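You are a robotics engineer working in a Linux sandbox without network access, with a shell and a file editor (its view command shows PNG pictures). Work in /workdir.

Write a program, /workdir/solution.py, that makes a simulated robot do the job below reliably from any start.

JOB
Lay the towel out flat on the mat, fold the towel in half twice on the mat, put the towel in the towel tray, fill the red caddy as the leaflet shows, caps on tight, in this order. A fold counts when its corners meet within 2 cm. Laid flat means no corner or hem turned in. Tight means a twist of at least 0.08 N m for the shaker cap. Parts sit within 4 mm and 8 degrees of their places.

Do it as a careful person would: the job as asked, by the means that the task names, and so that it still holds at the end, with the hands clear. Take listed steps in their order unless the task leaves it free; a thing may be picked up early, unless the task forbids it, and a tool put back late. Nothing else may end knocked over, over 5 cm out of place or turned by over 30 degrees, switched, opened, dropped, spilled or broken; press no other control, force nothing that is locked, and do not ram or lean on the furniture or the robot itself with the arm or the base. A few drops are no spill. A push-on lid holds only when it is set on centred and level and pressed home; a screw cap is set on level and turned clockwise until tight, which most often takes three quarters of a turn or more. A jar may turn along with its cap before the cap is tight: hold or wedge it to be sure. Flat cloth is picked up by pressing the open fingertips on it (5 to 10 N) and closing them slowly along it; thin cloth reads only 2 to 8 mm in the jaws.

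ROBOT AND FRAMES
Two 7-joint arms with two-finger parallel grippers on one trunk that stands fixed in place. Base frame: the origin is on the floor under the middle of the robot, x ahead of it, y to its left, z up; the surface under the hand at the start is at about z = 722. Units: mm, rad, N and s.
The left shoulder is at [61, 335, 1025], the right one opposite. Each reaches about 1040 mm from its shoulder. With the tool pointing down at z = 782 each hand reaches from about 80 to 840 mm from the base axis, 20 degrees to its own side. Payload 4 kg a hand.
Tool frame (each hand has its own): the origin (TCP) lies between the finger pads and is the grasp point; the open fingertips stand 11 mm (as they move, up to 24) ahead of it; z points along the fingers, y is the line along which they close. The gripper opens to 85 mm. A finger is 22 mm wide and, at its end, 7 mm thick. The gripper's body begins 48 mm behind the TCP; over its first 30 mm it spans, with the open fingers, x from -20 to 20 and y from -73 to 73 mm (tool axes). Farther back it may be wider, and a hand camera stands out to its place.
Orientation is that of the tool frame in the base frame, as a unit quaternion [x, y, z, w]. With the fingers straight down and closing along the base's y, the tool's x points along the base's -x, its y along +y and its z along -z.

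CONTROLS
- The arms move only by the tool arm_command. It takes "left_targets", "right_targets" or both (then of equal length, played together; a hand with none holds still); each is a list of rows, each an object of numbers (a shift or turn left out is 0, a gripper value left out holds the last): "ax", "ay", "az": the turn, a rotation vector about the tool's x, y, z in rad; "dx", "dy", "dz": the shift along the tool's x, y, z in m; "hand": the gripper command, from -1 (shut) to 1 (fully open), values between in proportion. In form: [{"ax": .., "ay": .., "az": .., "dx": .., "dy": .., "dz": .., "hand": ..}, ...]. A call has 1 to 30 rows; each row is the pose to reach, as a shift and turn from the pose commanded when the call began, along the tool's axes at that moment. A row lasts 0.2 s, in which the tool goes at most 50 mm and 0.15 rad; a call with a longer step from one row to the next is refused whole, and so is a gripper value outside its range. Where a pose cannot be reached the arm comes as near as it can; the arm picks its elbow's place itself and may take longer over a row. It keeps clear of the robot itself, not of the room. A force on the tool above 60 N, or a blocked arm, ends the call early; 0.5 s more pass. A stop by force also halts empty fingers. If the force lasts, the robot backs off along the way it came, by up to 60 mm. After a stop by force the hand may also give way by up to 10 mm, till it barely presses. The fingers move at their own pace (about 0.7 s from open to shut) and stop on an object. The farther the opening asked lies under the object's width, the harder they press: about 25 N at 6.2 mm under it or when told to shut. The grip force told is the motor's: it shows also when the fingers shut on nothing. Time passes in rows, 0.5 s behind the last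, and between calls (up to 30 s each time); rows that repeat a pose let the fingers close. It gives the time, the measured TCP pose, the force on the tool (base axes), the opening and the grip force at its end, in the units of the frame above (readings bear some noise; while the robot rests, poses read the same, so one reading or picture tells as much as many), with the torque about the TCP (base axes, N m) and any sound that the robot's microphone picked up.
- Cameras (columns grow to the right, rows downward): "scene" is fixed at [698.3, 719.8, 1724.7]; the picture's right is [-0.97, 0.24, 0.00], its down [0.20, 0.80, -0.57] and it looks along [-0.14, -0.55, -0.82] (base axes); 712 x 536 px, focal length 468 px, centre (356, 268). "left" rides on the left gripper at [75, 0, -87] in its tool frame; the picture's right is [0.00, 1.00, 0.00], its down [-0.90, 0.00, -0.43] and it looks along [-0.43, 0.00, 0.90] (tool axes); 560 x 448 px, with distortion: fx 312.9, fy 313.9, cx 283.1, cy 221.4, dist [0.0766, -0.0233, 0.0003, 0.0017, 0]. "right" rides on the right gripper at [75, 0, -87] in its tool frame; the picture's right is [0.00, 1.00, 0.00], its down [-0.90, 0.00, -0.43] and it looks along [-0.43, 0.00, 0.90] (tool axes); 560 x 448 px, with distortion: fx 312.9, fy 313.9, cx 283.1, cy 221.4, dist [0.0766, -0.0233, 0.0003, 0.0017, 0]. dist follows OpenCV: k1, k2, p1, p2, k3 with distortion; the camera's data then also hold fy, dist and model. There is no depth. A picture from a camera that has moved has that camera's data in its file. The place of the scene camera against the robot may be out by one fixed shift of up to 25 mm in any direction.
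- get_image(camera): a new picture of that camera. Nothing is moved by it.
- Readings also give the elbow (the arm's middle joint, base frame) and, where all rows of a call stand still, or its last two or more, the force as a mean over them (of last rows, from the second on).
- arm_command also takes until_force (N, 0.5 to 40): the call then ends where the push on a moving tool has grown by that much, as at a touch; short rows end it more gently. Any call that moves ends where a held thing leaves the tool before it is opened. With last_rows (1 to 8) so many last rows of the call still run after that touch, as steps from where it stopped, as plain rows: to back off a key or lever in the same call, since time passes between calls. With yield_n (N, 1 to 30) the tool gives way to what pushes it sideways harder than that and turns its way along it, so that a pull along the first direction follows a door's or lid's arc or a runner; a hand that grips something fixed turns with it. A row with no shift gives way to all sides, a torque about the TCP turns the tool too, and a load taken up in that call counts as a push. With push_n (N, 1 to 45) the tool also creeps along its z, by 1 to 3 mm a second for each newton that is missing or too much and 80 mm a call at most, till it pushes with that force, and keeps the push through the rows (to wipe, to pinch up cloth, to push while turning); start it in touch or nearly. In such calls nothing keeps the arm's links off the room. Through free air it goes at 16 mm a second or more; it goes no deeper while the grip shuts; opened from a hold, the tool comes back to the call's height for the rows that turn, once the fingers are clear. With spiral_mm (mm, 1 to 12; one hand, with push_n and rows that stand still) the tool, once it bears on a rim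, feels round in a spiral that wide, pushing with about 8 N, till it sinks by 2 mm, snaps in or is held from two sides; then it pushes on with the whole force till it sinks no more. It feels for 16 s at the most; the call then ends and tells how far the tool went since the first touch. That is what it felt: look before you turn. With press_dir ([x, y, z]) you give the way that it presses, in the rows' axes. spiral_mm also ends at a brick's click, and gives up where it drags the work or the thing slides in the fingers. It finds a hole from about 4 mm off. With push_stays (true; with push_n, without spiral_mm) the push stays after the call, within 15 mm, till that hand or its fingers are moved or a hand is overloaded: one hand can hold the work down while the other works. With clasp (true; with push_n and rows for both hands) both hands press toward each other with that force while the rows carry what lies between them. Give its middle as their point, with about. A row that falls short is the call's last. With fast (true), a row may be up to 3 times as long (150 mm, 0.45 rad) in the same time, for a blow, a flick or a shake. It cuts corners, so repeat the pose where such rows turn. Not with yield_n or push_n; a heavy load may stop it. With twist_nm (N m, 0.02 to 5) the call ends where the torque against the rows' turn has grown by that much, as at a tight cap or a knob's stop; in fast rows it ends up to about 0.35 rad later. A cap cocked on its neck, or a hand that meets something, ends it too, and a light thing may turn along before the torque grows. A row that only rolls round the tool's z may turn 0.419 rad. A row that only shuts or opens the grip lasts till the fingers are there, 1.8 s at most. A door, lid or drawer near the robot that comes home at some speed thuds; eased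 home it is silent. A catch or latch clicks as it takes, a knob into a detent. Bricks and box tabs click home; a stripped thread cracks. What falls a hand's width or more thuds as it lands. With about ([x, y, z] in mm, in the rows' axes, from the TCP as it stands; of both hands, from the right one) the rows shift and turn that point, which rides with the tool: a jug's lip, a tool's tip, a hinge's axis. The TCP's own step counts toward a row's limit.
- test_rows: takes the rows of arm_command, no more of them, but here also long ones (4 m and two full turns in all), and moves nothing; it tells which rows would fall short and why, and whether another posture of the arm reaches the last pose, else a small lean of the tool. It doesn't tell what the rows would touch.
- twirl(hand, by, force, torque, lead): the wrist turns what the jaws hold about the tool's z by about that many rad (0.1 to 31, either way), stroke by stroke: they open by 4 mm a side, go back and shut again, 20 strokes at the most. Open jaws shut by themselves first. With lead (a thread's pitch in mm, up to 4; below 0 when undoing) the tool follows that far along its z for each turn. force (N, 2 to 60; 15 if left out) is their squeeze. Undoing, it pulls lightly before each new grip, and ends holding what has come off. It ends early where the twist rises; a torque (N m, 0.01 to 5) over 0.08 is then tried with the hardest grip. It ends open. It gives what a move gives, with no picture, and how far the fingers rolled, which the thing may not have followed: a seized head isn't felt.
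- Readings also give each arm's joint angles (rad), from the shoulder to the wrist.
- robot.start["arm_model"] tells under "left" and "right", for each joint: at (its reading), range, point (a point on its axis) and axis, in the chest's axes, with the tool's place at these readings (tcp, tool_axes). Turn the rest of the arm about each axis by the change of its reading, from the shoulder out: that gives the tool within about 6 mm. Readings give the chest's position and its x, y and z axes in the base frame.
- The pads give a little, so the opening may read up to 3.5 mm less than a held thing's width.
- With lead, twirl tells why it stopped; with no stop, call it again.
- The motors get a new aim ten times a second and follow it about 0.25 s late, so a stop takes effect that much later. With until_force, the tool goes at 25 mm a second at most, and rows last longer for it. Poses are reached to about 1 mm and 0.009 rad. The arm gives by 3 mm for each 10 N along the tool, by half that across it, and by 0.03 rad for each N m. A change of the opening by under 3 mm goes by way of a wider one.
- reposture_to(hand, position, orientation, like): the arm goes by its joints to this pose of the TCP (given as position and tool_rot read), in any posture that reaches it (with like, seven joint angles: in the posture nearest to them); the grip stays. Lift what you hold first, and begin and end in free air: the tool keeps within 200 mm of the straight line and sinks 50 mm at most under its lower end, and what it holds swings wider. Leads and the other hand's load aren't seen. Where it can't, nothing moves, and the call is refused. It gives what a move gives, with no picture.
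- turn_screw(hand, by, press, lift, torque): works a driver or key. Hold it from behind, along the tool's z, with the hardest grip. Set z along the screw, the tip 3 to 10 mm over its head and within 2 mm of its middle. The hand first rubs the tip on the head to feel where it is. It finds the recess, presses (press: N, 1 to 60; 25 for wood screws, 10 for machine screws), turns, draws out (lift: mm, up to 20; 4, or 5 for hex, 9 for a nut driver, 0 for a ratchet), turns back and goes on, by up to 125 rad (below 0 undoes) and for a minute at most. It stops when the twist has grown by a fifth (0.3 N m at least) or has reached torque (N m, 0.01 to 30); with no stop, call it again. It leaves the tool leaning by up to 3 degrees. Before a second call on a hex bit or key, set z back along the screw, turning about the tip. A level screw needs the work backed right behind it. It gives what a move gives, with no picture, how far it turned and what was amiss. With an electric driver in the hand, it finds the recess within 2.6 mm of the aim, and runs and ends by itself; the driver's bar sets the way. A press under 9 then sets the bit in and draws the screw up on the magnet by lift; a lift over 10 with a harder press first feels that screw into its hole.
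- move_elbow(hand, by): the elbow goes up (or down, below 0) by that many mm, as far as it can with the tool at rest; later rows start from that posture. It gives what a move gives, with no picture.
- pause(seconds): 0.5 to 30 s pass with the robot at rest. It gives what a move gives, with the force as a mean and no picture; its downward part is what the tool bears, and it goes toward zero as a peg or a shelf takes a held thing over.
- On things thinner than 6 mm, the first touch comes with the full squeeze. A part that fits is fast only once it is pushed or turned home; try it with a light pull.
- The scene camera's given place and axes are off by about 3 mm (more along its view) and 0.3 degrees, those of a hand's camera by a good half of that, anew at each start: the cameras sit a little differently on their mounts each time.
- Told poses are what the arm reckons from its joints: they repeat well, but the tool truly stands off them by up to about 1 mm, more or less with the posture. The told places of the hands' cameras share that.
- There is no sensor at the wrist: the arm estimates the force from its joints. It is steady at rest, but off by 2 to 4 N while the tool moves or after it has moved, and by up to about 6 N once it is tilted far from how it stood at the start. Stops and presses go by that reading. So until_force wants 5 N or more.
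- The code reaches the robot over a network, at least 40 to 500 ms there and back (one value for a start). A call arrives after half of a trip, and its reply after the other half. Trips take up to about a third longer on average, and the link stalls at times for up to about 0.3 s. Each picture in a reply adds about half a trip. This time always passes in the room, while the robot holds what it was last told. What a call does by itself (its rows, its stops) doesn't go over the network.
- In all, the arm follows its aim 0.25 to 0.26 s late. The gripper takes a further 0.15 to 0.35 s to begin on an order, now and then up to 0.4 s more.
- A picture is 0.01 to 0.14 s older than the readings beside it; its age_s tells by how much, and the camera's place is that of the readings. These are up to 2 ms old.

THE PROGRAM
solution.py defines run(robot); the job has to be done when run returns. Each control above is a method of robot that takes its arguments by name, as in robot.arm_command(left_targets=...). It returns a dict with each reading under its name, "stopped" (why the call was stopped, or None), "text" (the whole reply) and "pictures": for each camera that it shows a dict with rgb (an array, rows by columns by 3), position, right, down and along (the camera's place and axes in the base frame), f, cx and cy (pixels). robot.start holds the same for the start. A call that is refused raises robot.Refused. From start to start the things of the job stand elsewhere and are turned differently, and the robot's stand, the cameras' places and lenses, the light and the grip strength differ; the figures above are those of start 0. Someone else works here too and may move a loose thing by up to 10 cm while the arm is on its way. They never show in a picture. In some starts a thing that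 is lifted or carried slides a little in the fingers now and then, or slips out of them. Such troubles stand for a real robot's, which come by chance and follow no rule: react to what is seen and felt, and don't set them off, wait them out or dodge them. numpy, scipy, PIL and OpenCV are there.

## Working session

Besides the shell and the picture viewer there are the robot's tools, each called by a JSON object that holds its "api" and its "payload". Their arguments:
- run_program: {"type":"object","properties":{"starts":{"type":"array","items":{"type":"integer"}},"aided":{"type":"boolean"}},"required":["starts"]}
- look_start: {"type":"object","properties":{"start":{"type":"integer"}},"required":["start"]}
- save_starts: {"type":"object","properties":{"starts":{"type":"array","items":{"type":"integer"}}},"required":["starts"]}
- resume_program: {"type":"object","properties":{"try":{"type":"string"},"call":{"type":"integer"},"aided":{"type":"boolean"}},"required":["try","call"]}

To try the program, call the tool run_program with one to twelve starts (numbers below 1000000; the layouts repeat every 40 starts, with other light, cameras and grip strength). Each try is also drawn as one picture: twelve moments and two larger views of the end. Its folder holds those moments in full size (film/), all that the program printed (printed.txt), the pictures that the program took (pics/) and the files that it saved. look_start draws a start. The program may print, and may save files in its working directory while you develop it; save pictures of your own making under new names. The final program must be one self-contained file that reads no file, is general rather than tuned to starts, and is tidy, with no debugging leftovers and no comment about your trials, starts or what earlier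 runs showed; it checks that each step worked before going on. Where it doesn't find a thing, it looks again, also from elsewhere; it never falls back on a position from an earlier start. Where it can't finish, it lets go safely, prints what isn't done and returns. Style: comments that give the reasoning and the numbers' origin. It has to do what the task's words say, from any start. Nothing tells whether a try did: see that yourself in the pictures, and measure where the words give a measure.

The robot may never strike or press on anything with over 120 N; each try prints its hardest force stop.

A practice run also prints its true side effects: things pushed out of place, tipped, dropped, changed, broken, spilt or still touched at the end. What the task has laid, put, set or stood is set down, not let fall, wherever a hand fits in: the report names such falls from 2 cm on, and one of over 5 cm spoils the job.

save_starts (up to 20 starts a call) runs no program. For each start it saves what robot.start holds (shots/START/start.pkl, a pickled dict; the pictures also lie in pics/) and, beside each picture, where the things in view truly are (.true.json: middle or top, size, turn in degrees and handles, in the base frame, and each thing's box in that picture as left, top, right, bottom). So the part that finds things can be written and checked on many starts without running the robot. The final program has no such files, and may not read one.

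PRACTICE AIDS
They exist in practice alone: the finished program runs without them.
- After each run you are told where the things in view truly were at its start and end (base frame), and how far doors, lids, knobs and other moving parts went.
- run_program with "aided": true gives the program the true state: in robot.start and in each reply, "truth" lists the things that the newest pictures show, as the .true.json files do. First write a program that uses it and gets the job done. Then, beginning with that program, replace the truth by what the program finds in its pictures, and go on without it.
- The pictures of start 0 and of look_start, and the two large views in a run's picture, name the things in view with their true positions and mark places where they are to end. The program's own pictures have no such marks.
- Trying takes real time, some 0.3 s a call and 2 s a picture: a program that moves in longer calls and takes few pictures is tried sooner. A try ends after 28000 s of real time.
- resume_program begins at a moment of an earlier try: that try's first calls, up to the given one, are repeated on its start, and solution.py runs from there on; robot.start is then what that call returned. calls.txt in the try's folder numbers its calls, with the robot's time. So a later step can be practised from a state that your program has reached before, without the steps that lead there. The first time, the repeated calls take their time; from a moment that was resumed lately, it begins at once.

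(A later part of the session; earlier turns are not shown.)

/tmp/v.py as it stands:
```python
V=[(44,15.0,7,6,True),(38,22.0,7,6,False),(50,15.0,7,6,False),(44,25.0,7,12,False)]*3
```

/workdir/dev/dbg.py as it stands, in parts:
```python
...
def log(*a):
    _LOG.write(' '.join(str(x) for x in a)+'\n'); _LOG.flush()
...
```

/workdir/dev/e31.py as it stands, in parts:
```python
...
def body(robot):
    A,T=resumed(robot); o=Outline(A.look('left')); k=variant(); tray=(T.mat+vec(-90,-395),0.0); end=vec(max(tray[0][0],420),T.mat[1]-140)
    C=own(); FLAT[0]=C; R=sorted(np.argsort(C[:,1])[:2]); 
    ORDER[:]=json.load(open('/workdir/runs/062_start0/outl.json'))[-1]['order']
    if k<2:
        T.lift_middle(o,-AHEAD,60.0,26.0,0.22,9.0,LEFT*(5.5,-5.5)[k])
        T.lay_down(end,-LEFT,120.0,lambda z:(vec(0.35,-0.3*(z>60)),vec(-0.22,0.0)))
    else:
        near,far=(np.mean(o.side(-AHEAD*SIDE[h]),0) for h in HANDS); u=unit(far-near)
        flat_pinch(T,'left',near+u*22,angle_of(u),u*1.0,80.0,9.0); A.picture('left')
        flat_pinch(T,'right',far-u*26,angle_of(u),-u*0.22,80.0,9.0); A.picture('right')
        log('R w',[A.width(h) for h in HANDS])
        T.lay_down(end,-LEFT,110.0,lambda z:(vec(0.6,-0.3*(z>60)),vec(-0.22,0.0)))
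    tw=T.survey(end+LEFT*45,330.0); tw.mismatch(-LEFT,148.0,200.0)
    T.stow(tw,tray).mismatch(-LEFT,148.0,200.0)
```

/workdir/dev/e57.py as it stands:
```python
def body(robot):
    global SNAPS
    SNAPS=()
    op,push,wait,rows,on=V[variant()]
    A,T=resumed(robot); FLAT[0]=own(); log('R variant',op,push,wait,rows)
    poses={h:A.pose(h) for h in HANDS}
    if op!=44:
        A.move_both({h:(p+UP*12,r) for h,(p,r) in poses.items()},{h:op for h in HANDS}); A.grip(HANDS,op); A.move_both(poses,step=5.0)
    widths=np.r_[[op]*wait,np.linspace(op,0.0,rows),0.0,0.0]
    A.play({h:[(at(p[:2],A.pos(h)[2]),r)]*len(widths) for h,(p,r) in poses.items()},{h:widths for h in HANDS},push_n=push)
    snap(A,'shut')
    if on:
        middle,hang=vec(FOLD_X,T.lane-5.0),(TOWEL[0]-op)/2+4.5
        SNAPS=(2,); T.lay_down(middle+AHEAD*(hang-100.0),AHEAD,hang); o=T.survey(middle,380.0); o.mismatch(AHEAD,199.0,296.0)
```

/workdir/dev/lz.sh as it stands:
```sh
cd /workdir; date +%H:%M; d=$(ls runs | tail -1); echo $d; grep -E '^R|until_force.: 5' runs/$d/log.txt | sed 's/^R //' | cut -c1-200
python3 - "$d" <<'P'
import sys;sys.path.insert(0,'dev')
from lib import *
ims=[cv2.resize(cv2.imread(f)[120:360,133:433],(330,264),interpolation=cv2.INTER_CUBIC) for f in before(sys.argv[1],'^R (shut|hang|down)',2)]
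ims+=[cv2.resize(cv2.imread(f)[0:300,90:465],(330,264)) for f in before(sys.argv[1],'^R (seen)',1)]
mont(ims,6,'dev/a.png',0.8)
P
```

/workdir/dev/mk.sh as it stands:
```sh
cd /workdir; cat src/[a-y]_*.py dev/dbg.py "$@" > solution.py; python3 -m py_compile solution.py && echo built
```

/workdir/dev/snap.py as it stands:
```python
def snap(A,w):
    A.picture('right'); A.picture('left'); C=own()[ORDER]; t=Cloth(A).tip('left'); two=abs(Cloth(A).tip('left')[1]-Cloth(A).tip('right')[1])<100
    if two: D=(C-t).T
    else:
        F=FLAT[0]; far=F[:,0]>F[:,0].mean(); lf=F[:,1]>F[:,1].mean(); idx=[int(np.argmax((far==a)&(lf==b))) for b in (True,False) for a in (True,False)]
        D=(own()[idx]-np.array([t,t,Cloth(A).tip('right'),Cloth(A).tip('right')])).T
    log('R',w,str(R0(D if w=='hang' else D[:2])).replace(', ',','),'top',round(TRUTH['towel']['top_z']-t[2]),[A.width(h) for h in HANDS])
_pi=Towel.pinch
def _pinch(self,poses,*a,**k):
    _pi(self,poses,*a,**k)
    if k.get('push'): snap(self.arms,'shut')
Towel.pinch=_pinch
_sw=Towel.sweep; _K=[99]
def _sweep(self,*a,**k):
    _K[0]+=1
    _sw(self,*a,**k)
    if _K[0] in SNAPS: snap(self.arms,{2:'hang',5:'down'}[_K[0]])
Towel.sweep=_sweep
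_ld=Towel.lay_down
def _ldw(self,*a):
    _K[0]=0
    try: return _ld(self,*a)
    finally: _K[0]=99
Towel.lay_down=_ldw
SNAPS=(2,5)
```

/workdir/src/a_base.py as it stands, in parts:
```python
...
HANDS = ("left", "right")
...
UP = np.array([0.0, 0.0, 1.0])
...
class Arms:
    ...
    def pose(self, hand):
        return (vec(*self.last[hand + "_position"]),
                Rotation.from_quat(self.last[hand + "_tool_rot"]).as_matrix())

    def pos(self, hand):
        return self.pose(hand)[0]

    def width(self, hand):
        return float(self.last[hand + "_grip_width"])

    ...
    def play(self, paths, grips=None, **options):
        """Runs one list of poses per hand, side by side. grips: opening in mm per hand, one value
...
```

View /workdir/dev/a.png

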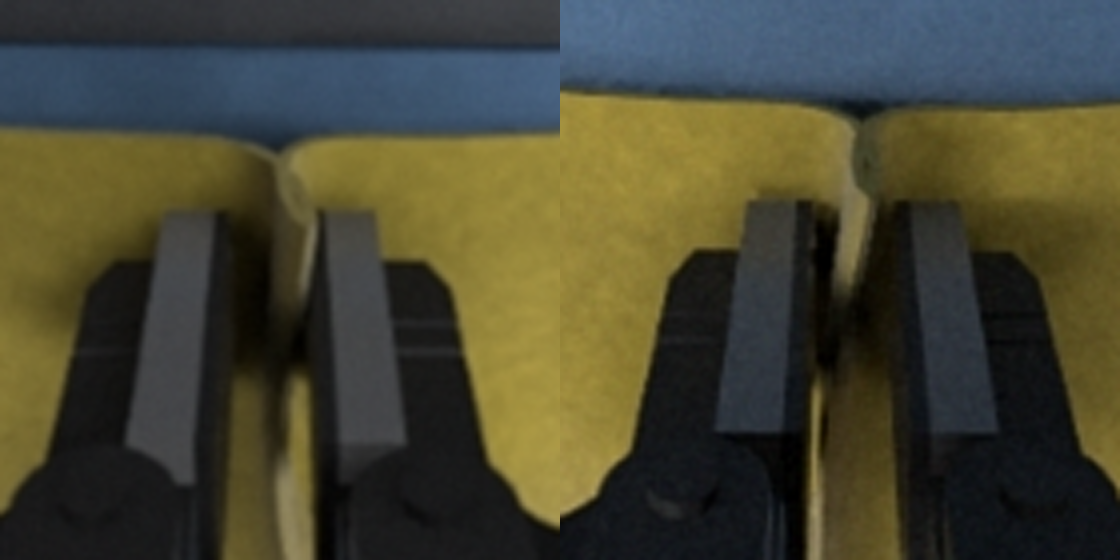

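```bash
cd /workdir; python3 - <<'P'
s=open('dev/e57.py').read()
s=s.replace("    snap(A,'shut')\n","""    log('R w',[A.width(h) for h in HANDS])
    if ease[0]=='push': A.play({h:[A.pose(h)]*4 for h in HANDS},{h:0.0 for h in HANDS},push_n=ease[1])
    else: A.play({h:[(A.pos(h)+UP*ease[1],A.pose(h)[1])]*4 for h in HANDS},{h:0.0 for h in HANDS})
    snap(A,'shut')
""").replace("op,push,wait,rows,on=","op,push,wait,rows,on,ease=")
open('dev/e57.py','w').write(s)
P
echo 0 > dev/counter.txt; echo "V=[(44,15.0,7,6,True,('push',2.0)),(44,15.0,7,6,True,('up',1.0))]*3" > /tmp/v.py; bash dev/mk.sh dev/tdbg.py dev/snap.py dev/e57.py /tmp/v.py
```

```text
built
```

{"api": "resume_program", "payload": {"try": "130_start234", "call": 119, "aided": true}}

```text
start 234: the program ran to its end; ended at 282 s after 23 calls; force stops 0; side effects: none; picture: runs/132_start234/film.png
truly, at the start (base frame, mm): towel middle [653.0, 160.0, 739.0], its own corners [[610.0, 211.0, 723.0], [716.0, 216.0, 724.0], [755.0, 64.0, 730.0], [507.0, 99.0, 723.0]], 34% lying open; mat top [500.0, 5.0, 722.0], turned -90.0 degrees; spill kit caddy middle [303.0, 378.0, 736.0], turned -94.0 degrees; absorber bottle middle [447.0, 138.0, 759.0], turned 98.0 degrees; eyewash bottle middle [361.0, 552.0, 757.0], turned 25.0 degrees; bag roll middle [463.0, 272.0, 756.0], turned 108.0 degrees; test strip tube middle [421.0, 407.0, 750.0], turned -125.0 degrees; hazard tape middle [367.0, 207.0, 731.0], turned -58.0 degrees; glove pack middle [531.0, 308.0, 750.0], turned 32.0 degrees; shaker cap middle [603.0, 367.0, 727.0], turned -33.0 degrees; dust cap middle [691.0, 472.0, 730.0], turned 75.0 degrees; towel tray middle [410.0, -390.0, 735.0], turned -90.0 degrees
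truly, at the end (base frame, mm): towel middle [512.0, -91.0, 724.0], its own corners [[417.0, 53.0, 725.0], [419.0, -238.0, 725.0], [419.0, -238.0, 723.0], [419.0, 53.0, 723.0]], 51% lying open; mat top [500.0, 5.0, 722.0], turned -90.0 degrees; tray top [410.0, -390.0, 724.0], turned -90.0 degrees; spill kit caddy middle [303.0, 378.0, 736.0], turned -94.0 degrees; absorber bottle middle [581.0, 535.0, 757.0], turned 158.0 degrees; eyewash bottle middle [361.0, 552.0, 757.0], turned 25.0 degrees; bag roll middle [463.0, 272.0, 756.0], turned 108.0 degrees; test strip tube middle [421.0, 407.0, 750.0], turned -125.0 degrees; hazard tape middle [367.0, 207.0, 731.0], turned -58.0 degrees; glove pack middle [531.0, 308.0, 750.0], turned 32.0 degrees; shaker cap middle [603.0, 367.0, 727.0], turned -33.0 degrees; dust cap middle [691.0, 472.0, 730.0], turned 75.0 degrees; towel tray middle [410.0, -390.0, 735.0], turned -90.0 degrees; pocket lamp middle [423.0, -758.0, 753.0], turned -90.0 degrees; lockout padlock middle [340.0, -743.0, 755.0], turned -8.0 degrees; leaflet middle [746.0, -418.0, 804.0], turned -89.0 degrees
```

```bash
cd /workdir; bash dev/lz.sh; grep -A3 "^R w" runs/$(ls runs | tail -1)/log.txt | cut -c1-200
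```

```text
11:31
132_start234
variant 44 15.0 7 6
w [2.8, 2.8]
shut [[179,-177,180,-173],[15,18,-20,-18]] top 16 [2.8, 2.8]
hang [[7,0,6,0],[11,14,-15,-15],[-182,-183,-182,-181]] top 16 [2.8, 2.8]
seen 380 [197, 197, 299, 291] pairs [2, 0] [0, 0]
mis 3 [199, 296]
R w [2.8, 2.8]
  [256|26] n4 l [513,25,748]>[512,27,748] w2.8 F[-1,1,2] r [513,-228,748]>[511,-228,748] w2.8 F[-2,0,1] {'push_n': 2.0} 
  pic 1 right T [[335,45,724],[338,-246,723],[691,-248,723],[691,42,724]] 0.91 740.0
  pic 2 left T [[335,45,724],[338,-246,723],[691,-248,723],[691,42,724]] 0.91 740.0
```

```bash
cd /workdir; sed -i "s/    log('R w',\[A.width(h) for h in HANDS\])/    log('R w',[A.width(h) for h in HANDS]); on=max(A.width(h) for h in HANDS)>5/" dev/e57.py; echo 0 > dev/counter.txt; echo "V=[(44,19.0,7,6,True,('push',2.0)),(44,15.0,7,6,True,('push',2.0))]*3" > /tmp/v.py; bash dev/mk.sh dev/tdbg.py dev/snap.py dev/e57.py /tmp/v.py
```

```text
built
```

{"api": "resume_program", "payload": {"try": "130_start234", "call": 119, "aided": true}}

```text
start 234: the program ran to its end; ended at 256 s after 8 calls; force stops 0; side effects: sk cloth is still touched; picture: runs/133_start234/film.png
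truly, at the start (base frame, mm): towel middle [653.0, 160.0, 739.0], its own corners [[610.0, 211.0, 723.0], [716.0, 216.0, 724.0], [755.0, 64.0, 730.0], [507.0, 99.0, 723.0]], 34% lying open; mat top [500.0, 5.0, 722.0], turned -90.0 degrees; spill kit caddy middle [303.0, 378.0, 736.0], turned -94.0 degrees; absorber bottle middle [447.0, 138.0, 759.0], turned 98.0 degrees; eyewash bottle middle [361.0, 552.0, 757.0], turned 25.0 degrees; bag roll middle [463.0, 272.0, 756.0], turned 108.0 degrees; test strip tube middle [421.0, 407.0, 750.0], turned -125.0 degrees; hazard tape middle [367.0, 207.0, 731.0], turned -58.0 degrees; glove pack middle [531.0, 308.0, 750.0], turned 32.0 degrees; shaker cap middle [603.0, 367.0, 727.0], turned -33.0 degrees; dust cap middle [691.0, 472.0, 730.0], turned 75.0 degrees; towel tray middle [410.0, -390.0, 735.0], turned -90.0 degrees
truly, at the end (base frame, mm): towel middle [512.0, -101.0, 724.0], its own corners [[336.0, 44.0, 724.0], [338.0, -246.0, 723.0], [691.0, -248.0, 723.0], [690.0, 42.0, 724.0]], 90% lying open; mat top [500.0, 5.0, 722.0], turned -90.0 degrees; spill kit caddy middle [303.0, 378.0, 736.0], turned -94.0 degrees; absorber bottle middle [581.0, 535.0, 757.0], turned 158.0 degrees; eyewash bottle middle [361.0, 552.0, 757.0], turned 25.0 degrees; bag roll middle [463.0, 272.0, 756.0], turned 108.0 degrees; test strip tube middle [421.0, 407.0, 750.0], turned -125.0 degrees; hazard tape middle [367.0, 207.0, 731.0], turned -58.0 degrees; glove pack middle [531.0, 308.0, 750.0], turned 32.0 degrees; shaker cap middle [603.0, 367.0, 727.0], turned -33.0 degrees; dust cap middle [691.0, 472.0, 730.0], turned 75.0 degrees; towel tray middle [410.0, -390.0, 735.0], turned -90.0 degrees; leaflet middle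 [746.0, -418.0, 804.0], turned -89.0 degrees
```

```bash
cd /workdir; bash dev/lz.sh; grep -A1 "^R w" runs/$(ls runs | tail -1)/log.txt | cut -c1-200
```

```text
11:33
133_start234
variant 44 19.0 7 6
w [2.8, 3.5]
shut [[178,-176,179,-174],[15,17,-20,-18]] top 16 [2.8, 2.8]
R w [2.8, 3.5]
  [255|28] n4 l [513,24,748]>[511,27,748] w2.8 F[-1,1,2] r [513,-228,748]>[512,-228,748] w2.8 F[-1,0,3] {'push_n': 2.0} 
```

```bash
cd /workdir; sed -i "s/np.linspace(op,0.0,rows),0.0,0.0\]/np.linspace(op,8.0,rows),8.0,8.0]/" dev/e57.py; echo 0 > dev/counter.txt; echo "V=[(44,15.0,7,5,True,('push',2.0))]*3" > /tmp/v.py; bash dev/mk.sh dev/tdbg.py dev/snap.py dev/e57.py /tmp/v.py
```

```text
built
```

{"api": "resume_program", "payload": {"try": "130_start234", "call": 119, "aided": true}}

```text
start 234: the program ran to its end; ended at 281 s after 23 calls; force stops 0; side effects: none; picture: runs/134_start234/film.png
truly, at the start (base frame, mm): towel middle [653.0, 160.0, 739.0], its own corners [[610.0, 211.0, 723.0], [716.0, 216.0, 724.0], [755.0, 64.0, 730.0], [507.0, 99.0, 723.0]], 34% lying open; mat top [500.0, 5.0, 722.0], turned -90.0 degrees; spill kit caddy middle [303.0, 378.0, 736.0], turned -94.0 degrees; absorber bottle middle [447.0, 138.0, 759.0], turned 98.0 degrees; eyewash bottle middle [361.0, 552.0, 757.0], turned 25.0 degrees; bag roll middle [463.0, 272.0, 756.0], turned 108.0 degrees; test strip tube middle [421.0, 407.0, 750.0], turned -125.0 degrees; hazard tape middle [367.0, 207.0, 731.0], turned -58.0 degrees; glove pack middle [531.0, 308.0, 750.0], turned 32.0 degrees; shaker cap middle [603.0, 367.0, 727.0], turned -33.0 degrees; dust cap middle [691.0, 472.0, 730.0], turned 75.0 degrees; towel tray middle [410.0, -390.0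, 735.0], turned -90.0 degrees
truly, at the end (base frame, mm): towel middle [514.0, -93.0, 724.0], its own corners [[417.0, 51.0, 725.0], [421.0, -240.0, 725.0], [420.0, -240.0, 723.0], [420.0, 51.0, 723.0]], 51% lying open; mat top [500.0, 5.0, 722.0], turned -90.0 degrees; tray top [410.0, -390.0, 724.0], turned -90.0 degrees; spill kit caddy middle [303.0, 378.0, 736.0], turned -94.0 degrees; absorber bottle middle [581.0, 535.0, 757.0], turned 158.0 degrees; eyewash bottle middle [361.0, 552.0, 757.0], turned 25.0 degrees; bag roll middle [463.0, 272.0, 756.0], turned 108.0 degrees; test strip tube middle [421.0, 407.0, 750.0], turned -125.0 degrees; hazard tape middle [367.0, 207.0, 731.0], turned -58.0 degrees; glove pack middle [531.0, 308.0, 750.0], turned 32.0 degrees; shaker cap middle [603.0, 367.0, 727.0], turned -33.0 degrees; dust cap middle [691.0, 472.0, 730.0], turned 75.0 degrees; towel tray middle [410.0, -390.0, 735.0], turned -90.0 degrees; pocket lamp middle [423.0, -758.0, 753.0], turned -90.0 degrees; lockout padlock middle [340.0, -743.0, 755.0], turned -8.0 degrees; leaflet middle [746.0, -418.0, 804.0], turned -89.0 degrees
```

```bash
cd /workdir; bash dev/lz.sh; grep -A1 "^R w" runs/$(ls runs | tail -1)/log.txt | cut -c1-200; cat src/g_kit.py | head -260
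```

```text
11:35
134_start234
variant 44 15.0 7 5
w [8.0, 8.8]
shut [[179,-178,179,-175],[15,17,-21,-18]] top 15 [2.5, 2.8]
hang [[13,1,8,3],[14,16,-17,-16],[-182,-183,-183,-181]] top 16 [2.5, 2.8]
seen 380 [196, 197, 299, 291] pairs [3, 0] [-1, 0]
mis 3 [199, 296]
R w [8.0, 8.8]
  [256|28] n4 l [513,25,748]>[511,27,748] w2.5 F[-1,1,2] r [514,-228,748]>[512,-228,748] w2.8 F[-2,0,2] {'push_n': 2.0} 


# How far above its foot each part is gripped: as high as its straight wall allows, so that the
# fingers stay above the pocket.
GRIP_HEIGHT = {TAPE: 0.0, ABSORBER: 41.0, EYEWASH: 41.0, BAG_ROLL: 50.0, GLOVES: 44.0, TUBE: 46.0,
               SHAKER_CAP: 0.0, DUST_CAP: 0.0}
CAP_RIM = 65.0          # how far above its bottle's foot a tight cap begins
PAD = 11.0              # the grip point lies this far behind the fingertips
CARRY_Z = TABLE_Z + 112.0   # a carried part's lowest point clears the capped bottles by 2 cm
ROOM = 7.0              # the open fingers stand this far off each side of a part


def stands(rot):
    """Whether a part at this orientation stands on one of its ends."""
    return abs(rot[2, 2]) > 0.7


# A part in the hand: its centre in the tool frame, its width, and its and the tool's pose when it was taken.
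Held = collections.namedtuple("Held", "part offset width pose rot")


class Kit:
    """Finds the parts and fills the caddy. All of it lies on the left, so the left hand works alone."""

    def __init__(self, arms, mat):
        self.arms, self.mat, self.kin = arms, mat, arms.kin["left"]
        self.caddy = None
        self.loose = {}         # part: (centre, orientation)
        self.filled, self.tight = [], []
        self.held = None        # a Held while the hand has a part
        self.towel = np.zeros((0, 2))   # points on the towel while it lies on the mat
        self.low, self.high = mat + (-290.0, -MAT_SIZE[1] / 2), mat + (320.0, 620.0)

    # Looking.

    def past_mat(self, xy):
        """How far a place lies outside the mat; below 0 inside."""
        return np.max(np.abs(xy[..., :2] - self.mat) - MAT_SIZE / 2, axis=-1)

    def floor(self, xy):
        """The height of what a part rests on at these places."""
        z = np.where(self.past_mat(xy) < 0.0, MAT_Z, TABLE_Z)
        if self.caddy is not None:
            local = (xy[..., :2] - self.caddy[0][:2]) @ self.caddy[1][:2, :2]
            for low, high, top in BLOCKS[::-1]:
                z = np.where(np.all((local > low) & (local < high), -1), self.caddy[0][2] + top, z)
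        return z

    def scan(self):
        """Pictures all over the left of the table show the caddy and every part not yet in it. Where
        one is missing, it may be hidden, so as many again are taken from other places."""
        arms, views = self.arms, []
        wanted = [p for p in PARTS if p not in self.filled]
        for rows, aside in (((440.0, 130.0), 0.0), ((-30.0, 300.0), 0.5)):
            for spot in [(x, y) for k, y in enumerate(rows) for x in (-170.0, 20.0, 200.0)[::(-1) ** k]]:
                point = at(self.mat + spot, MAT_Z)
                yaw = angle_of(point - self.kin.shoulder) + aside
                arms.travel({"left": arms.look_pose("left", point, 450.0, yaw)}, {"left": FULL_OPEN})
                views.append(arms.look("left"))
            caddy = find_caddy(views, self.filled)
            self.caddy = caddy or self.caddy
            self.loose = self.find_parts(views, wanted, grid(self.low, self.high, 5.0))
            if caddy and len(self.loose) == len(wanted):
                break
        if self.caddy is None:
            raise Setback("the caddy isn't in view")

    def find_parts(self, views, wanted, places):
        """The surest finds come first and claim their ground, since a bottle's label alone looks like a cap."""
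        found = {}
        taken = [(self.seat(p)[0], p.radius) for p in self.filled]
        for upright, least in ((True, 0.55), (False, 0.5), (True, 0.3)):
            while True:
                free = places
                for centre, radius in taken:
                    free = free[np.linalg.norm(free - centre[:2], axis=1) > radius + 8.0]
                finds = sorted(((*p.search(views, free, self.floor(free), upright), p) for p in wanted if p not in found),
                               key=lambda find: -find[0])
                finds = [find for find in finds if find[0] > least]
                clash = False
                for _, centre, rot, part in finds:
                    if any(norm((centre - c)[:2]) < r + 7.0 for c, r in taken):
                        clash = True
                    else:
                        found[part] = (centre, rot)
                        taken.append((centre, part.radius))
                if not clash:
                    break
        return found

    def overhead(self, point, distance, rot, rows=(90.0, 200.0)):
        """The TCP's place from which the camera, at this orientation of the tool, sees a point as
        nearly from above as these picture rows allow."""
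        place, axes, focal, middle = self.arms.mount["left"]
        down = axes @ rot.T @ -UP
        row = np.clip(middle + focal * down[1] / max(down[2], 0.1), *rows)
        return point - rot @ (place + unit(axes[2] + axes[1] * (row - middle) / focal) * distance)

    def calibrate(self):
        """The camera sits 1 to 4 mm off its told place, which is more than the pockets forgive."""
        arms, views = self.arms, []
        middle = self.caddy[0] + UP * CADDY_TOP
        for side, distance, row in ((-1.45, 270.0, 130.0), (0.0, 190.0, 130.0), (0.0, 290.0, 210.0), (1.45, 270.0, 130.0)):
            rot = tool(angle_of(middle - self.kin.shoulder) + side)
            pos = self.overhead(middle, distance, rot, (row, row))
            if self.kin.reaches(pos, rot):
                arms.travel({"left": (pos, rot)}, {"left": FULL_OPEN})
                views.append(View(arms.picture("left")))
        pose = find_caddy(views[:1], self.filled) or self.caddy
        pose, share, error = fit_caddy(views, pose, self.filled, calibrate=True)
        if share < 0.75 or len(views) < 3:
            return False
        self.caddy, arms.camera_error["left"] = pose, error
        return True

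    def look_at_caddy(self, rot):
        """Fits the caddy anew, also with a part in the hand. Returns how far it has moved."""
        arms, before = self.arms, self.caddy
        for distance in (290.0, 430.0):
            pos = self.overhead(before[0] + UP * CADDY_TOP, distance, rot, (100.0, 110.0))
            arms.travel({"left": (pos, rot) if self.kin.reaches(pos, rot) else arms.look_pose("left", before[0], distance, row=100.0)})
            view = arms.look("left")
            view.last_row = 195.0 if self.held else view.last_row
            pose, share, _ = fit_caddy([view], before, self.filled)
            pose = pose if share > 0.6 else find_caddy([view], self.filled)
            if pose:
                self.caddy = pose
                return norm(pose[0] - before[0]) + 100.0 * norm(rotvec_of(pose[1] @ before[1].T))
        raise Setback("the caddy isn't where it was")

    def seated(self, part):
        """Whether a picture from above shows a part in its place. That it is all the way down has been felt."""
        arms, (centre, rot) = self.arms, self.seat(part)
        arms.travel({"left": arms.look_pose("left", centre, 240.0)}, {"left": FULL_OPEN})
        centres = centre + np.c_[grid((-3.0, -3.0), (3.1, 3.1), 1.5), np.zeros(25)]
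        return part.likeness([arms.look("left")], centres, rot).max() > 0.3

    def seat(self, part):
        """Centre and orientation of a part in its place in the caddy."""
        pos, rot = self.caddy
        if part in BOTTLE_OF:
            local = at(PLACES[BOTTLE_OF[part]], CADDY_FLOOR + CAP_RIM + part.height / 2)
        else:
            local = at(PLACES[part], CADDY_FLOOR + part.height / 2)
        return pos + rot @ local, rot

    # Planning.

    def obstacles(self, but=()):
        """Points on the caddy and the parts."""
        poses = {**self.loose, **{p: self.seat(p) for p in self.filled}}
        clouds = [centre + part.vertices @ rot.T for part, (centre, rot) in poses.items() if part not in but]
        clouds += [centre + part.points[::2] @ rot.T for part, (centre, rot) in poses.items() if part not in but]
        tops = [np.c_[g, np.full(len(g), z)] for low, high, z in BLOCKS for g in [grid(low, np.add(high, 0.1), 6.0)]]
        clouds += [np.c_[self.towel[::2], np.full(len(self.towel[::2]), MAT_Z + 3.0)]] * (len(but) > 0)
        return np.vstack(clouds + [self.caddy[0] + np.vstack(tops) @ self.caddy[1].T])

    def holds_of(self, part, centre, rot, leans, points):
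        """The ways to hold a part that rests at this pose, as (cost, lean, width, TCP, orientation). The fingers
        close level and across the part, and may lean about that line."""
        upright = stands(rot)
        if not upright:
            yaws = angle_of(rot[:, 2]) + vec(0.0, np.pi)
        elif part.box:
            yaws = angle_of(rot[:, 1]) + np.arange(4) * np.pi / 2
        else:
            yaws = np.arange(24) * np.pi / 12 + angle_of(self.caddy[1][:, 0])
        floor = centre[2] + (part.vertices @ rot[2]).min()
        holds = []
        for lean, yaw in itertools.product(leans, yaws):
            now = tool(yaw, heading(yaw) * lean)
            width = np.ptp(part.vertices @ rot.T @ now[:, 1])
            point = centre + rot[:, 2] * (max(GRIP_HEIGHT[part], 0.0 if upright else part.height / 2) - part.height / 2)
            # The lower corner of a fingertip, 22 mm wide, stays 2.5 mm above the table.
            point[2] = max(point[2], floor + 2.5 + PAD * np.cos(lean) + 11.0 * abs(np.sin(lean)))
            pos = point - now[:, 2] * (tips_ahead(width) - PAD)
            if self.kin.reaches(pos, now, 0.15) and self.kin.reaches(pos + UP * 115.0, now, 0.15):
                gap = hand_clearance(pos, now, width + 2 * ROOM, points)
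                aside = abs(wrap(yaw - angle_of(centre - self.kin.shoulder)))
                if gap > 1.0 and aside < 2.4:
                    holds.append((3.0 * abs(lean) + 0.2 * aside ** 2 + 0.25 * max(14.0 - gap, 0.0) + 0.1 * width,
                                  lean, width, pos, now))
        return sorted(holds, key=lambda hold: hold[0])

    def plan(self, part, goal, leans):
        """The best pair of a hold where the part is and one at the goal that are the same hold of the
        part: (TCP, orientation) of the first and the orientation of the second. None if there is none."""
        centre, rot = self.loose[part]
        points = self.obstacles([part, BOTTLE_OF.get(part)] if goal[0][2] > TABLE_Z + 60.0 else [part])
        # Standing a part up, or tipping it over, swings the hand by a right angle.
        swings = [0.0] if stands(rot) == stands(goal[1]) else [-np.pi / 2, np.pi / 2]
        ends = functools.cache(lambda lean: self.holds_of(part, *goal, [lean], points) if -0.61 < lean < 1.2 else [])
        pairs = [(cost + end_cost, pos, now, end)
                 for cost, lean, width, pos, now in self.holds_of(part, centre, rot, leans, self.obstacles([part]))
                 for swing in swings for end_cost, _, end_width, _, end in ends(lean + swing)
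                 if abs(end_width - width) < 5.0 and goal[1][:, 2] @ end @ now.T @ rot[:, 2] > 0.95]
        return min(pairs, key=lambda pair: pair[0])[1:] if pairs else None

    def free_spots(self, part, least_y):
        """Places on level ground with room for the fingers all round, the handiest first."""
        spots = grid((self.low[0] + 55.0, least_y), self.high - 80.0, 15.0)
        spots = spots[np.abs(self.past_mat(spots)) > part.radius + 14.0]
        points = np.vstack([self.obstacles([part])[::3, :2], self.towel])
        gaps = np.array([np.linalg.norm(points - spot, axis=1).min() for spot in spots]) - part.radius
        reach = np.linalg.norm(spots - self.kin.shoulder[:2], axis=1)
        cost = 6.0 * np.maximum(75.0 - gaps, 0.0) + np.abs(reach - 560.0) + 0.3 * np.linalg.norm(spots - self.loose[part][0][:2], axis=1)
        return [spots[i] for i in np.argsort(cost) if gaps[i] > 25.0][:12]

    # Handling.

    def sight(self, part, rot, distance=220.0):
        """Looks at a loose part from above and notes its pose."""
        arms, (centre, turned) = self.arms, self.loose[part]
        pos = self.overhead(centre, distance, rot)
        arms.travel({"left": (pos, rot) if self.kin.reaches(pos, rot) else arms.look_pose("left", centre, distance)}, {"left": FULL_OPEN})
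        view = arms.look("left")
        places = grid(centre[:2] - 16.0, centre[:2] + 16.1, 4.0)
        fits = [(centre, turned, 0.0)]
        for upright in (stands(turned), not stands(turned)):
            likeness, found, now = part.search([view], places, self.floor(centre), upright)
            starts = [(found, now) if likeness > 0.25 else (centre, turned)]
            if likeness > 0.25 and not upright:
                # Which end of a lying bottle is its neck shows only in its outline. A cap's is taken as it was.
                flips = [np.pi * (now[:, 2] @ turned[:, 2] < 0.0)] if part in BOTTLE_OF else [0.0, np.pi]
                starts = [(found + now[:, 2] * d, turn(UP * flip) @ now) for d in (-5.0, 0.0, 5.0) for flip in flips]
            fits += [part.refine([view], *start) for start in starts]
            found, now, share = max(fits, key=lambda fit: fit[2])
            if share > 0.75:
                break
        if share < 0.55:
            raise Setback("the %s isn't where it was" % part.name)
        if part in BOTTLE_OF and stands(now):
            now = turn([np.pi * self.upside_down(part, view, found), 0.0, 0.0])
        self.loose[part] = (found, now)

    @staticmethod
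    def upside_down(cap, view, centre):
        """Whether a cap shows its inside, which lies in shade and is darker than its rim."""
        def light(radius):
            ring = [at(heading(a) * radius, cap.height / 2) for a in np.arange(24) * np.pi / 12]
            u, v = np.round(view.project(centre + ring)).astype(int).T
            return np.median(view.rgb[np.clip(v, 0, view.height - 1), np.clip(u, 0, view.width - 1)].max(1))
        return light(0.25 * cap.radius) < 0.75 * max(light(share * cap.radius) for share in (0.75, 0.85, 0.93))

    def pick(self, part, pos, rot):
        """Takes a part with the tool at this pose and lifts it."""
        arms = self.arms
        centre, turned = self.loose[part]
        width = np.ptp(part.vertices @ turned.T @ rot[:, 1])
        above = pos + UP * max(centre[2] + (part.vertices @ turned[2]).max() + 45.0 - pos[2], 60.0)
        arms.travel({"left": (at(pos, max(above[2], TABLE_Z + 125.0)), rot)})
        # Someone may have moved it meanwhile.
        if part.likeness([arms.look("left")], centre[None], turned)[0] < 0.2:
            raise Setback("the %s has moved" % part.name)
        arms.move("left", above, grip=width + 2 * ROOM)
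        if not arms.move("left", pos, step=6.0, until_force=9.0):
            arms.move("left", above + UP * 30.0)
            raise Setback("the fingers met something beside the %s" % part.name)
        arms.grip("left", 0.0)
        if not -5.0 < arms.width("left") - width < 2.5:
```

```bash
cd /workdir; sed -n 260,500p src/g_kit.py
```

```text
        if not -5.0 < arms.width("left") - width < 2.5:
            self.let_go(width)
            raise Setback("the fingers missed the %s" % part.name)
        pos, rot = arms.pose("left")
        # The closing fingers have pushed it to their middle.
        self.held = Held(part, rot.T @ (centre - pos) * (1.0, 0.0, 1.0), width, self.loose.pop(part), rot)
        self.carry(at(pos, pos[2] + CARRY_Z - TABLE_Z), rot)

    def check_grip(self):
        if self.arms.width("left") < self.held.width - 6.0:
            part, self.held = self.held.part, None
            raise Setback("the %s slipped out of the fingers" % part.name)

    def carry(self, pos, rot):
        """Through free air with a part. A call also ends early where the part leaves the fingers."""
        if not self.arms.move("left", pos, rot):
            self.check_grip()
            self.arms.travel({"left": (pos, rot)})
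        self.arms.settle_posture("left")
        self.check_grip()

    def let_go(self, width):
        arms = self.arms
        arms.grip("left", width + 9.0)
        arms.move("left", at(arms.pos("left"), max(arms.pos("left")[2] + 45.0, TABLE_Z + 125.0)))
        self.held = None

    def above(self, centre):
        """How far the held part's centre is above this one, by the hand's pose."""
        pos, rot = self.arms.pose("left")
        return (pos + rot @ self.held.offset - centre)[2]

    def lower(self, centre, rot, clear):
        """Brings the held part over `centre` and lowers it from `clear` mm above till it bears."""
        pos = centre - rot @ self.held.offset
        self.carry(pos + UP * max(CARRY_Z - centre[2] + self.held.part.height / 2, clear), rot)
        if self.arms.move("left", pos + UP * clear, rot, step=5.0, until_force=12.0):
            self.arms.move("left", pos - UP * 5.0, step=2.5, until_force=6.0)
        self.check_grip()

    def press(self, force, **options):
        pose = self.arms.pose("left")
        self.arms.play({"left": [pose] * 8}, push_n=force, press_dir=(pose[1].T @ -UP).tolist(), **options)
        self.check_grip()

    def set_down(self, pose, rot):
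        """The way down begins high enough for a part that has slid in the fingers."""
        held = self.held
        self.lower(pose[0], rot, 22.0)
        self.let_go(held.width)
        self.loose[held.part] = pose

    def set_aside(self, part, least_y):
        """Stands a part upright on a free spot. Where the hand can't do that in one swing, the part is
        laid down with its top away from the shoulder, which suits the next swing."""
        self.sight(part, tool(angle_of(self.loose[part][0] - self.kin.shoulder)))
        turned = self.loose[part][1]
        rests = [turn([0.0, 0.0, np.pi / 2])] * int(turned[2, 2] > -0.7)
        if turned[2, 2] < 0.7:
            rests.append(turn([0.0, np.pi / 2, 0.0]) if stands(turned) else turn(-UP * angle_of(turned[:, 2])) @ turned)
        for rest, spot in itertools.product(rests, self.free_spots(part, least_y)):
            rest = turn(UP * angle_of(spot - self.kin.shoulder[:2])) @ rest
            goal = (at(spot, self.floor(spot) - (part.vertices @ rest[2]).min()), rest)
            plan = self.plan(part, goal, np.arange(-0.4, 1.11, 0.1))
            if plan:
                self.pick(part, *plan[:2])
                return self.set_down(goal, plan[2])
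        raise Setback("the hand can't take the %s where it is" % part.name)

    def fetch(self, part, leans):
        """Takes a part for its place and returns the tool's orientation there. One that isn't upright,
        leans on the mat's edge or is too far for that hold is first stood on a better spot."""
        def plan():
            centre, rot = self.loose[part]
            ready = rot[2, 2] > 0.7 and abs(self.past_mat(centre)) > part.radius + 5.0
            return self.plan(part, self.seat(part), leans) if ready else None
        for _ in range(5):
            way = plan()
            if way:
                self.sight(part, way[1])
                way = plan()
            if way:
                self.pick(part, *way[:2])
                return way[2]
            self.set_aside(part, self.mat[1] - 60.0)
        raise Setback("the hand can't bring the %s to its place" % part.name)

    def recover(self):
        """After a setback: a part still held goes back to where it was taken, and the hand rises."""
        arms = self.arms
        if self.held:
            self.carry(at(arms.pos("left"), max(arms.pos("left")[2], CARRY_Z + 50.0)), arms.pose("left")[1])
            self.set_down(self.held.pose, self.held.rot)
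        arms.move("left", at(arms.pos("left"), max(arms.pos("left")[2], CARRY_Z + 30.0)))

    # Filling.

    def insert(self, part, rot, attempt):
        """Whether the held part has gone down into its pocket. On the rim it stands 14 mm or more too
        high. A push slides it off the rim's chamfer; the spiral comes last, since it drags the caddy."""
        centre = self.seat(part)[0]
        self.lower(centre, rot, 40.0)
        if self.above(centre) > 4.0:
            self.press(10.0)
        if self.above(centre) > 9.0 and attempt:
            self.press(10.0, spiral_mm=4.0)
        return self.above(centre) < 9.0

    def set_on(self, cap, rot, attempt):
        """Whether the held cap has gone over its bottle's neck. On top of the neck it stands 10 mm too
        high, and on the start of the thread 4.5 mm."""
        centre = self.seat(cap)[0]
        self.arms.heard = ""
        self.lower(centre, rot, 24.0)
        self.press(10.0)
        if self.above(centre) > 6.5:
            self.press(10.0, spiral_mm=3.0 + attempt)
        return self.above(centre) < 7.0

    def place(self, part):
        """One part from the table to its place, checked by touch and then by eye."""
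        rot = self.fetch(part, [0.0] if part in BOTTLE_OF else np.arange(-0.4, 0.41, 0.1))
        for attempt in range(2):
            self.look_at_caddy(rot)
            if (self.set_on if part in BOTTLE_OF else self.insert)(part, rot, attempt):
                break
            self.carry(self.arms.pos("left") + UP * 60.0, self.arms.pose("left")[1])
        else:   # most likely it has slid in the fingers, and a new grip cures that
            raise Setback("the %s doesn't go into its place" % part.name)
        self.let_go(self.held.width)
        self.filled.append(part)
        self.look_at_caddy(self.arms.pose("left")[1])
        if not self.seated(part):
            self.filled.remove(part)
            raise Setback("the %s doesn't sit in its place" % part.name)

    def feel_top(self, cap, force=None):
        """Sets the shut fingertips on a cap and presses with that force, if any. Returns how far its
        top is above where it belongs."""
        arms, centre = self.arms, self.seat(cap)[0]
        pos = centre + UP * (cap.height / 2 + FINGERTIP)
        arms.travel({"left": (pos + UP * 35.0, tool(angle_of(centre - self.kin.shoulder)))}, {"left": 0.0})
        arms.grip("left", 0.0)
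        touched = not arms.move("left", pos - UP * 6.0, step=3.0, until_force=6.0)
        if touched and force:
            arms.play({"left": [arms.pose("left")] * 10}, push_n=force)
        proud = arms.pos("left")[2] - pos[2]
        arms.move("left", pos + UP * 60.0)
        if not touched:
            raise Setback("the fingers don't feel the %s" % cap.name)
        return proud

    def screw(self, cap):
        """The thread takes 1.5 turns, and the twist reading is too noisy to show its end. So the cap gets
        2.4 turns, the last ones pressed down with about 17 N. That wedges the bottle, which then turns
        along only at some 0.2 N m, well over the 0.08 that are asked."""
        arms, centre, width, stroke = self.arms, self.seat(cap)[0], 2 * cap.radius, 1.9
        pos = centre + UP * (tips_ahead(width) - cap.height / 2 + 5.0)
        rot = tool(angle_of(centre - self.kin.shoulder) + stroke / 2)
        arms.travel({"left": (pos + UP * 40.0, rot)}, {"left": width + 2 * ROOM})
        if not arms.move("left", pos, step=5.0, until_force=9.0):
            raise Setback("the fingers met something beside the %s" % cap.name)
        for sink in (4.0,) * 5 + (7.0,) * 3:    # the arm gives 3 mm for each 10 N
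            arms.move("left", pos, rot)
            arms.grip("left", 0.0)
            if abs(arms.width("left") - width) > 4.0:
                self.let_go(width)
                raise Setback("the fingers missed the %s" % cap.name)
            arms.play({"left": [(pos - UP * sink, rot @ turn(UP * angle)) for angle in np.r_[0.0, np.linspace(0.0, stroke, 7)]]},
                      twist_nm=0.6)
            arms.grip("left", width + 9.0)
        self.let_go(width)

    def tighten(self, cap):
        """A screwed cap has sunk by 4.5 mm. The dust cap snaps at 10 to 25 N, which the pads may not pass on."""
        if cap is SHAKER_CAP:
            self.screw(cap)
        proud = self.feel_top(cap, 38.0 if cap is DUST_CAP else None)
        if proud > 2.5 or (cap is DUST_CAP and "snap" not in self.arms.heard):
            raise Setback("the %s isn't tight" % cap.name)
        self.tight.append(cap)

    def persist(self, part, step, attempts=5):
        """Does a step with a part, after each setback anew from a fresh look. Returns whether it worked."""
        for attempt in range(attempts):
            try:
                if attempt or part not in [*self.loose, *self.filled]:
                    self.recover()
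                    self.scan()
                if part not in [*self.loose, *self.filled]:
                    raise Setback("the %s isn't in view" % part.name)
                step(part)
                return True
            except Setback as setback:
                print(setback)
        return False

    def fill(self):
        """The parts in the leaflet's order. A second pass takes up what has failed or has come out again."""
        self.towel, self.loose = np.zeros((0, 2)), {}
        for _ in range(2):
            for part in PARTS:
                if part not in self.filled and BOTTLE_OF.get(part, part) in self.filled + [part]:
                    self.persist(part, self.place)
                if part in BOTTLE_OF and part in self.filled and part not in self.tight:
                    self.persist(part, self.tighten, 3)
            self.recover()
            self.look_at_caddy(tool(angle_of(self.caddy[0] - self.kin.shoulder)))
            capped = [BOTTLE_OF.get(part) for part in self.filled]
            self.filled = [part for part in self.filled if part in capped or self.seated(part)]
            self.tight = [cap for cap in self.tight if cap in self.filled]
            if not self.undone():
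                break

    def undone(self):
        return (["the %s isn't in its place" % part.name for part in PARTS if part not in self.filled]
                + ["the %s isn't tight" % cap.name for cap in BOTTLE_OF if cap in self.filled and cap not in self.tight])

    # Making room for the towel.

    def in_the_way(self):
        """The parts that the towel or the hands could knock over: along the lane and beside the towel."""
        return [part for part, (centre, _) in self.loose.items() if centre[1] - part.radius < self.mat[1] + 135.0
                or np.linalg.norm(self.towel - centre[:2], axis=1).min() < part.radius + 18.0]

    def clear(self, towel):
        """Sets aside what is in the way, but for parts so near the towel that the fingers would take it
        along. Returns whether all parts are known to be out of the way."""
        self.towel = towel.points
        for part in self.in_the_way():
            if part in self.loose and cv2.pointPolygonTest(self.towel.astype(np.float32), tuple(self.loose[part][0][:2].tolist()),
                                                           True) < -part.radius - 4.0:
                self.persist(part, lambda part: self.set_aside(part, self.mat[1] + 230.0))
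        return len(self.loose) == len(PARTS) and not self.in_the_way()
```

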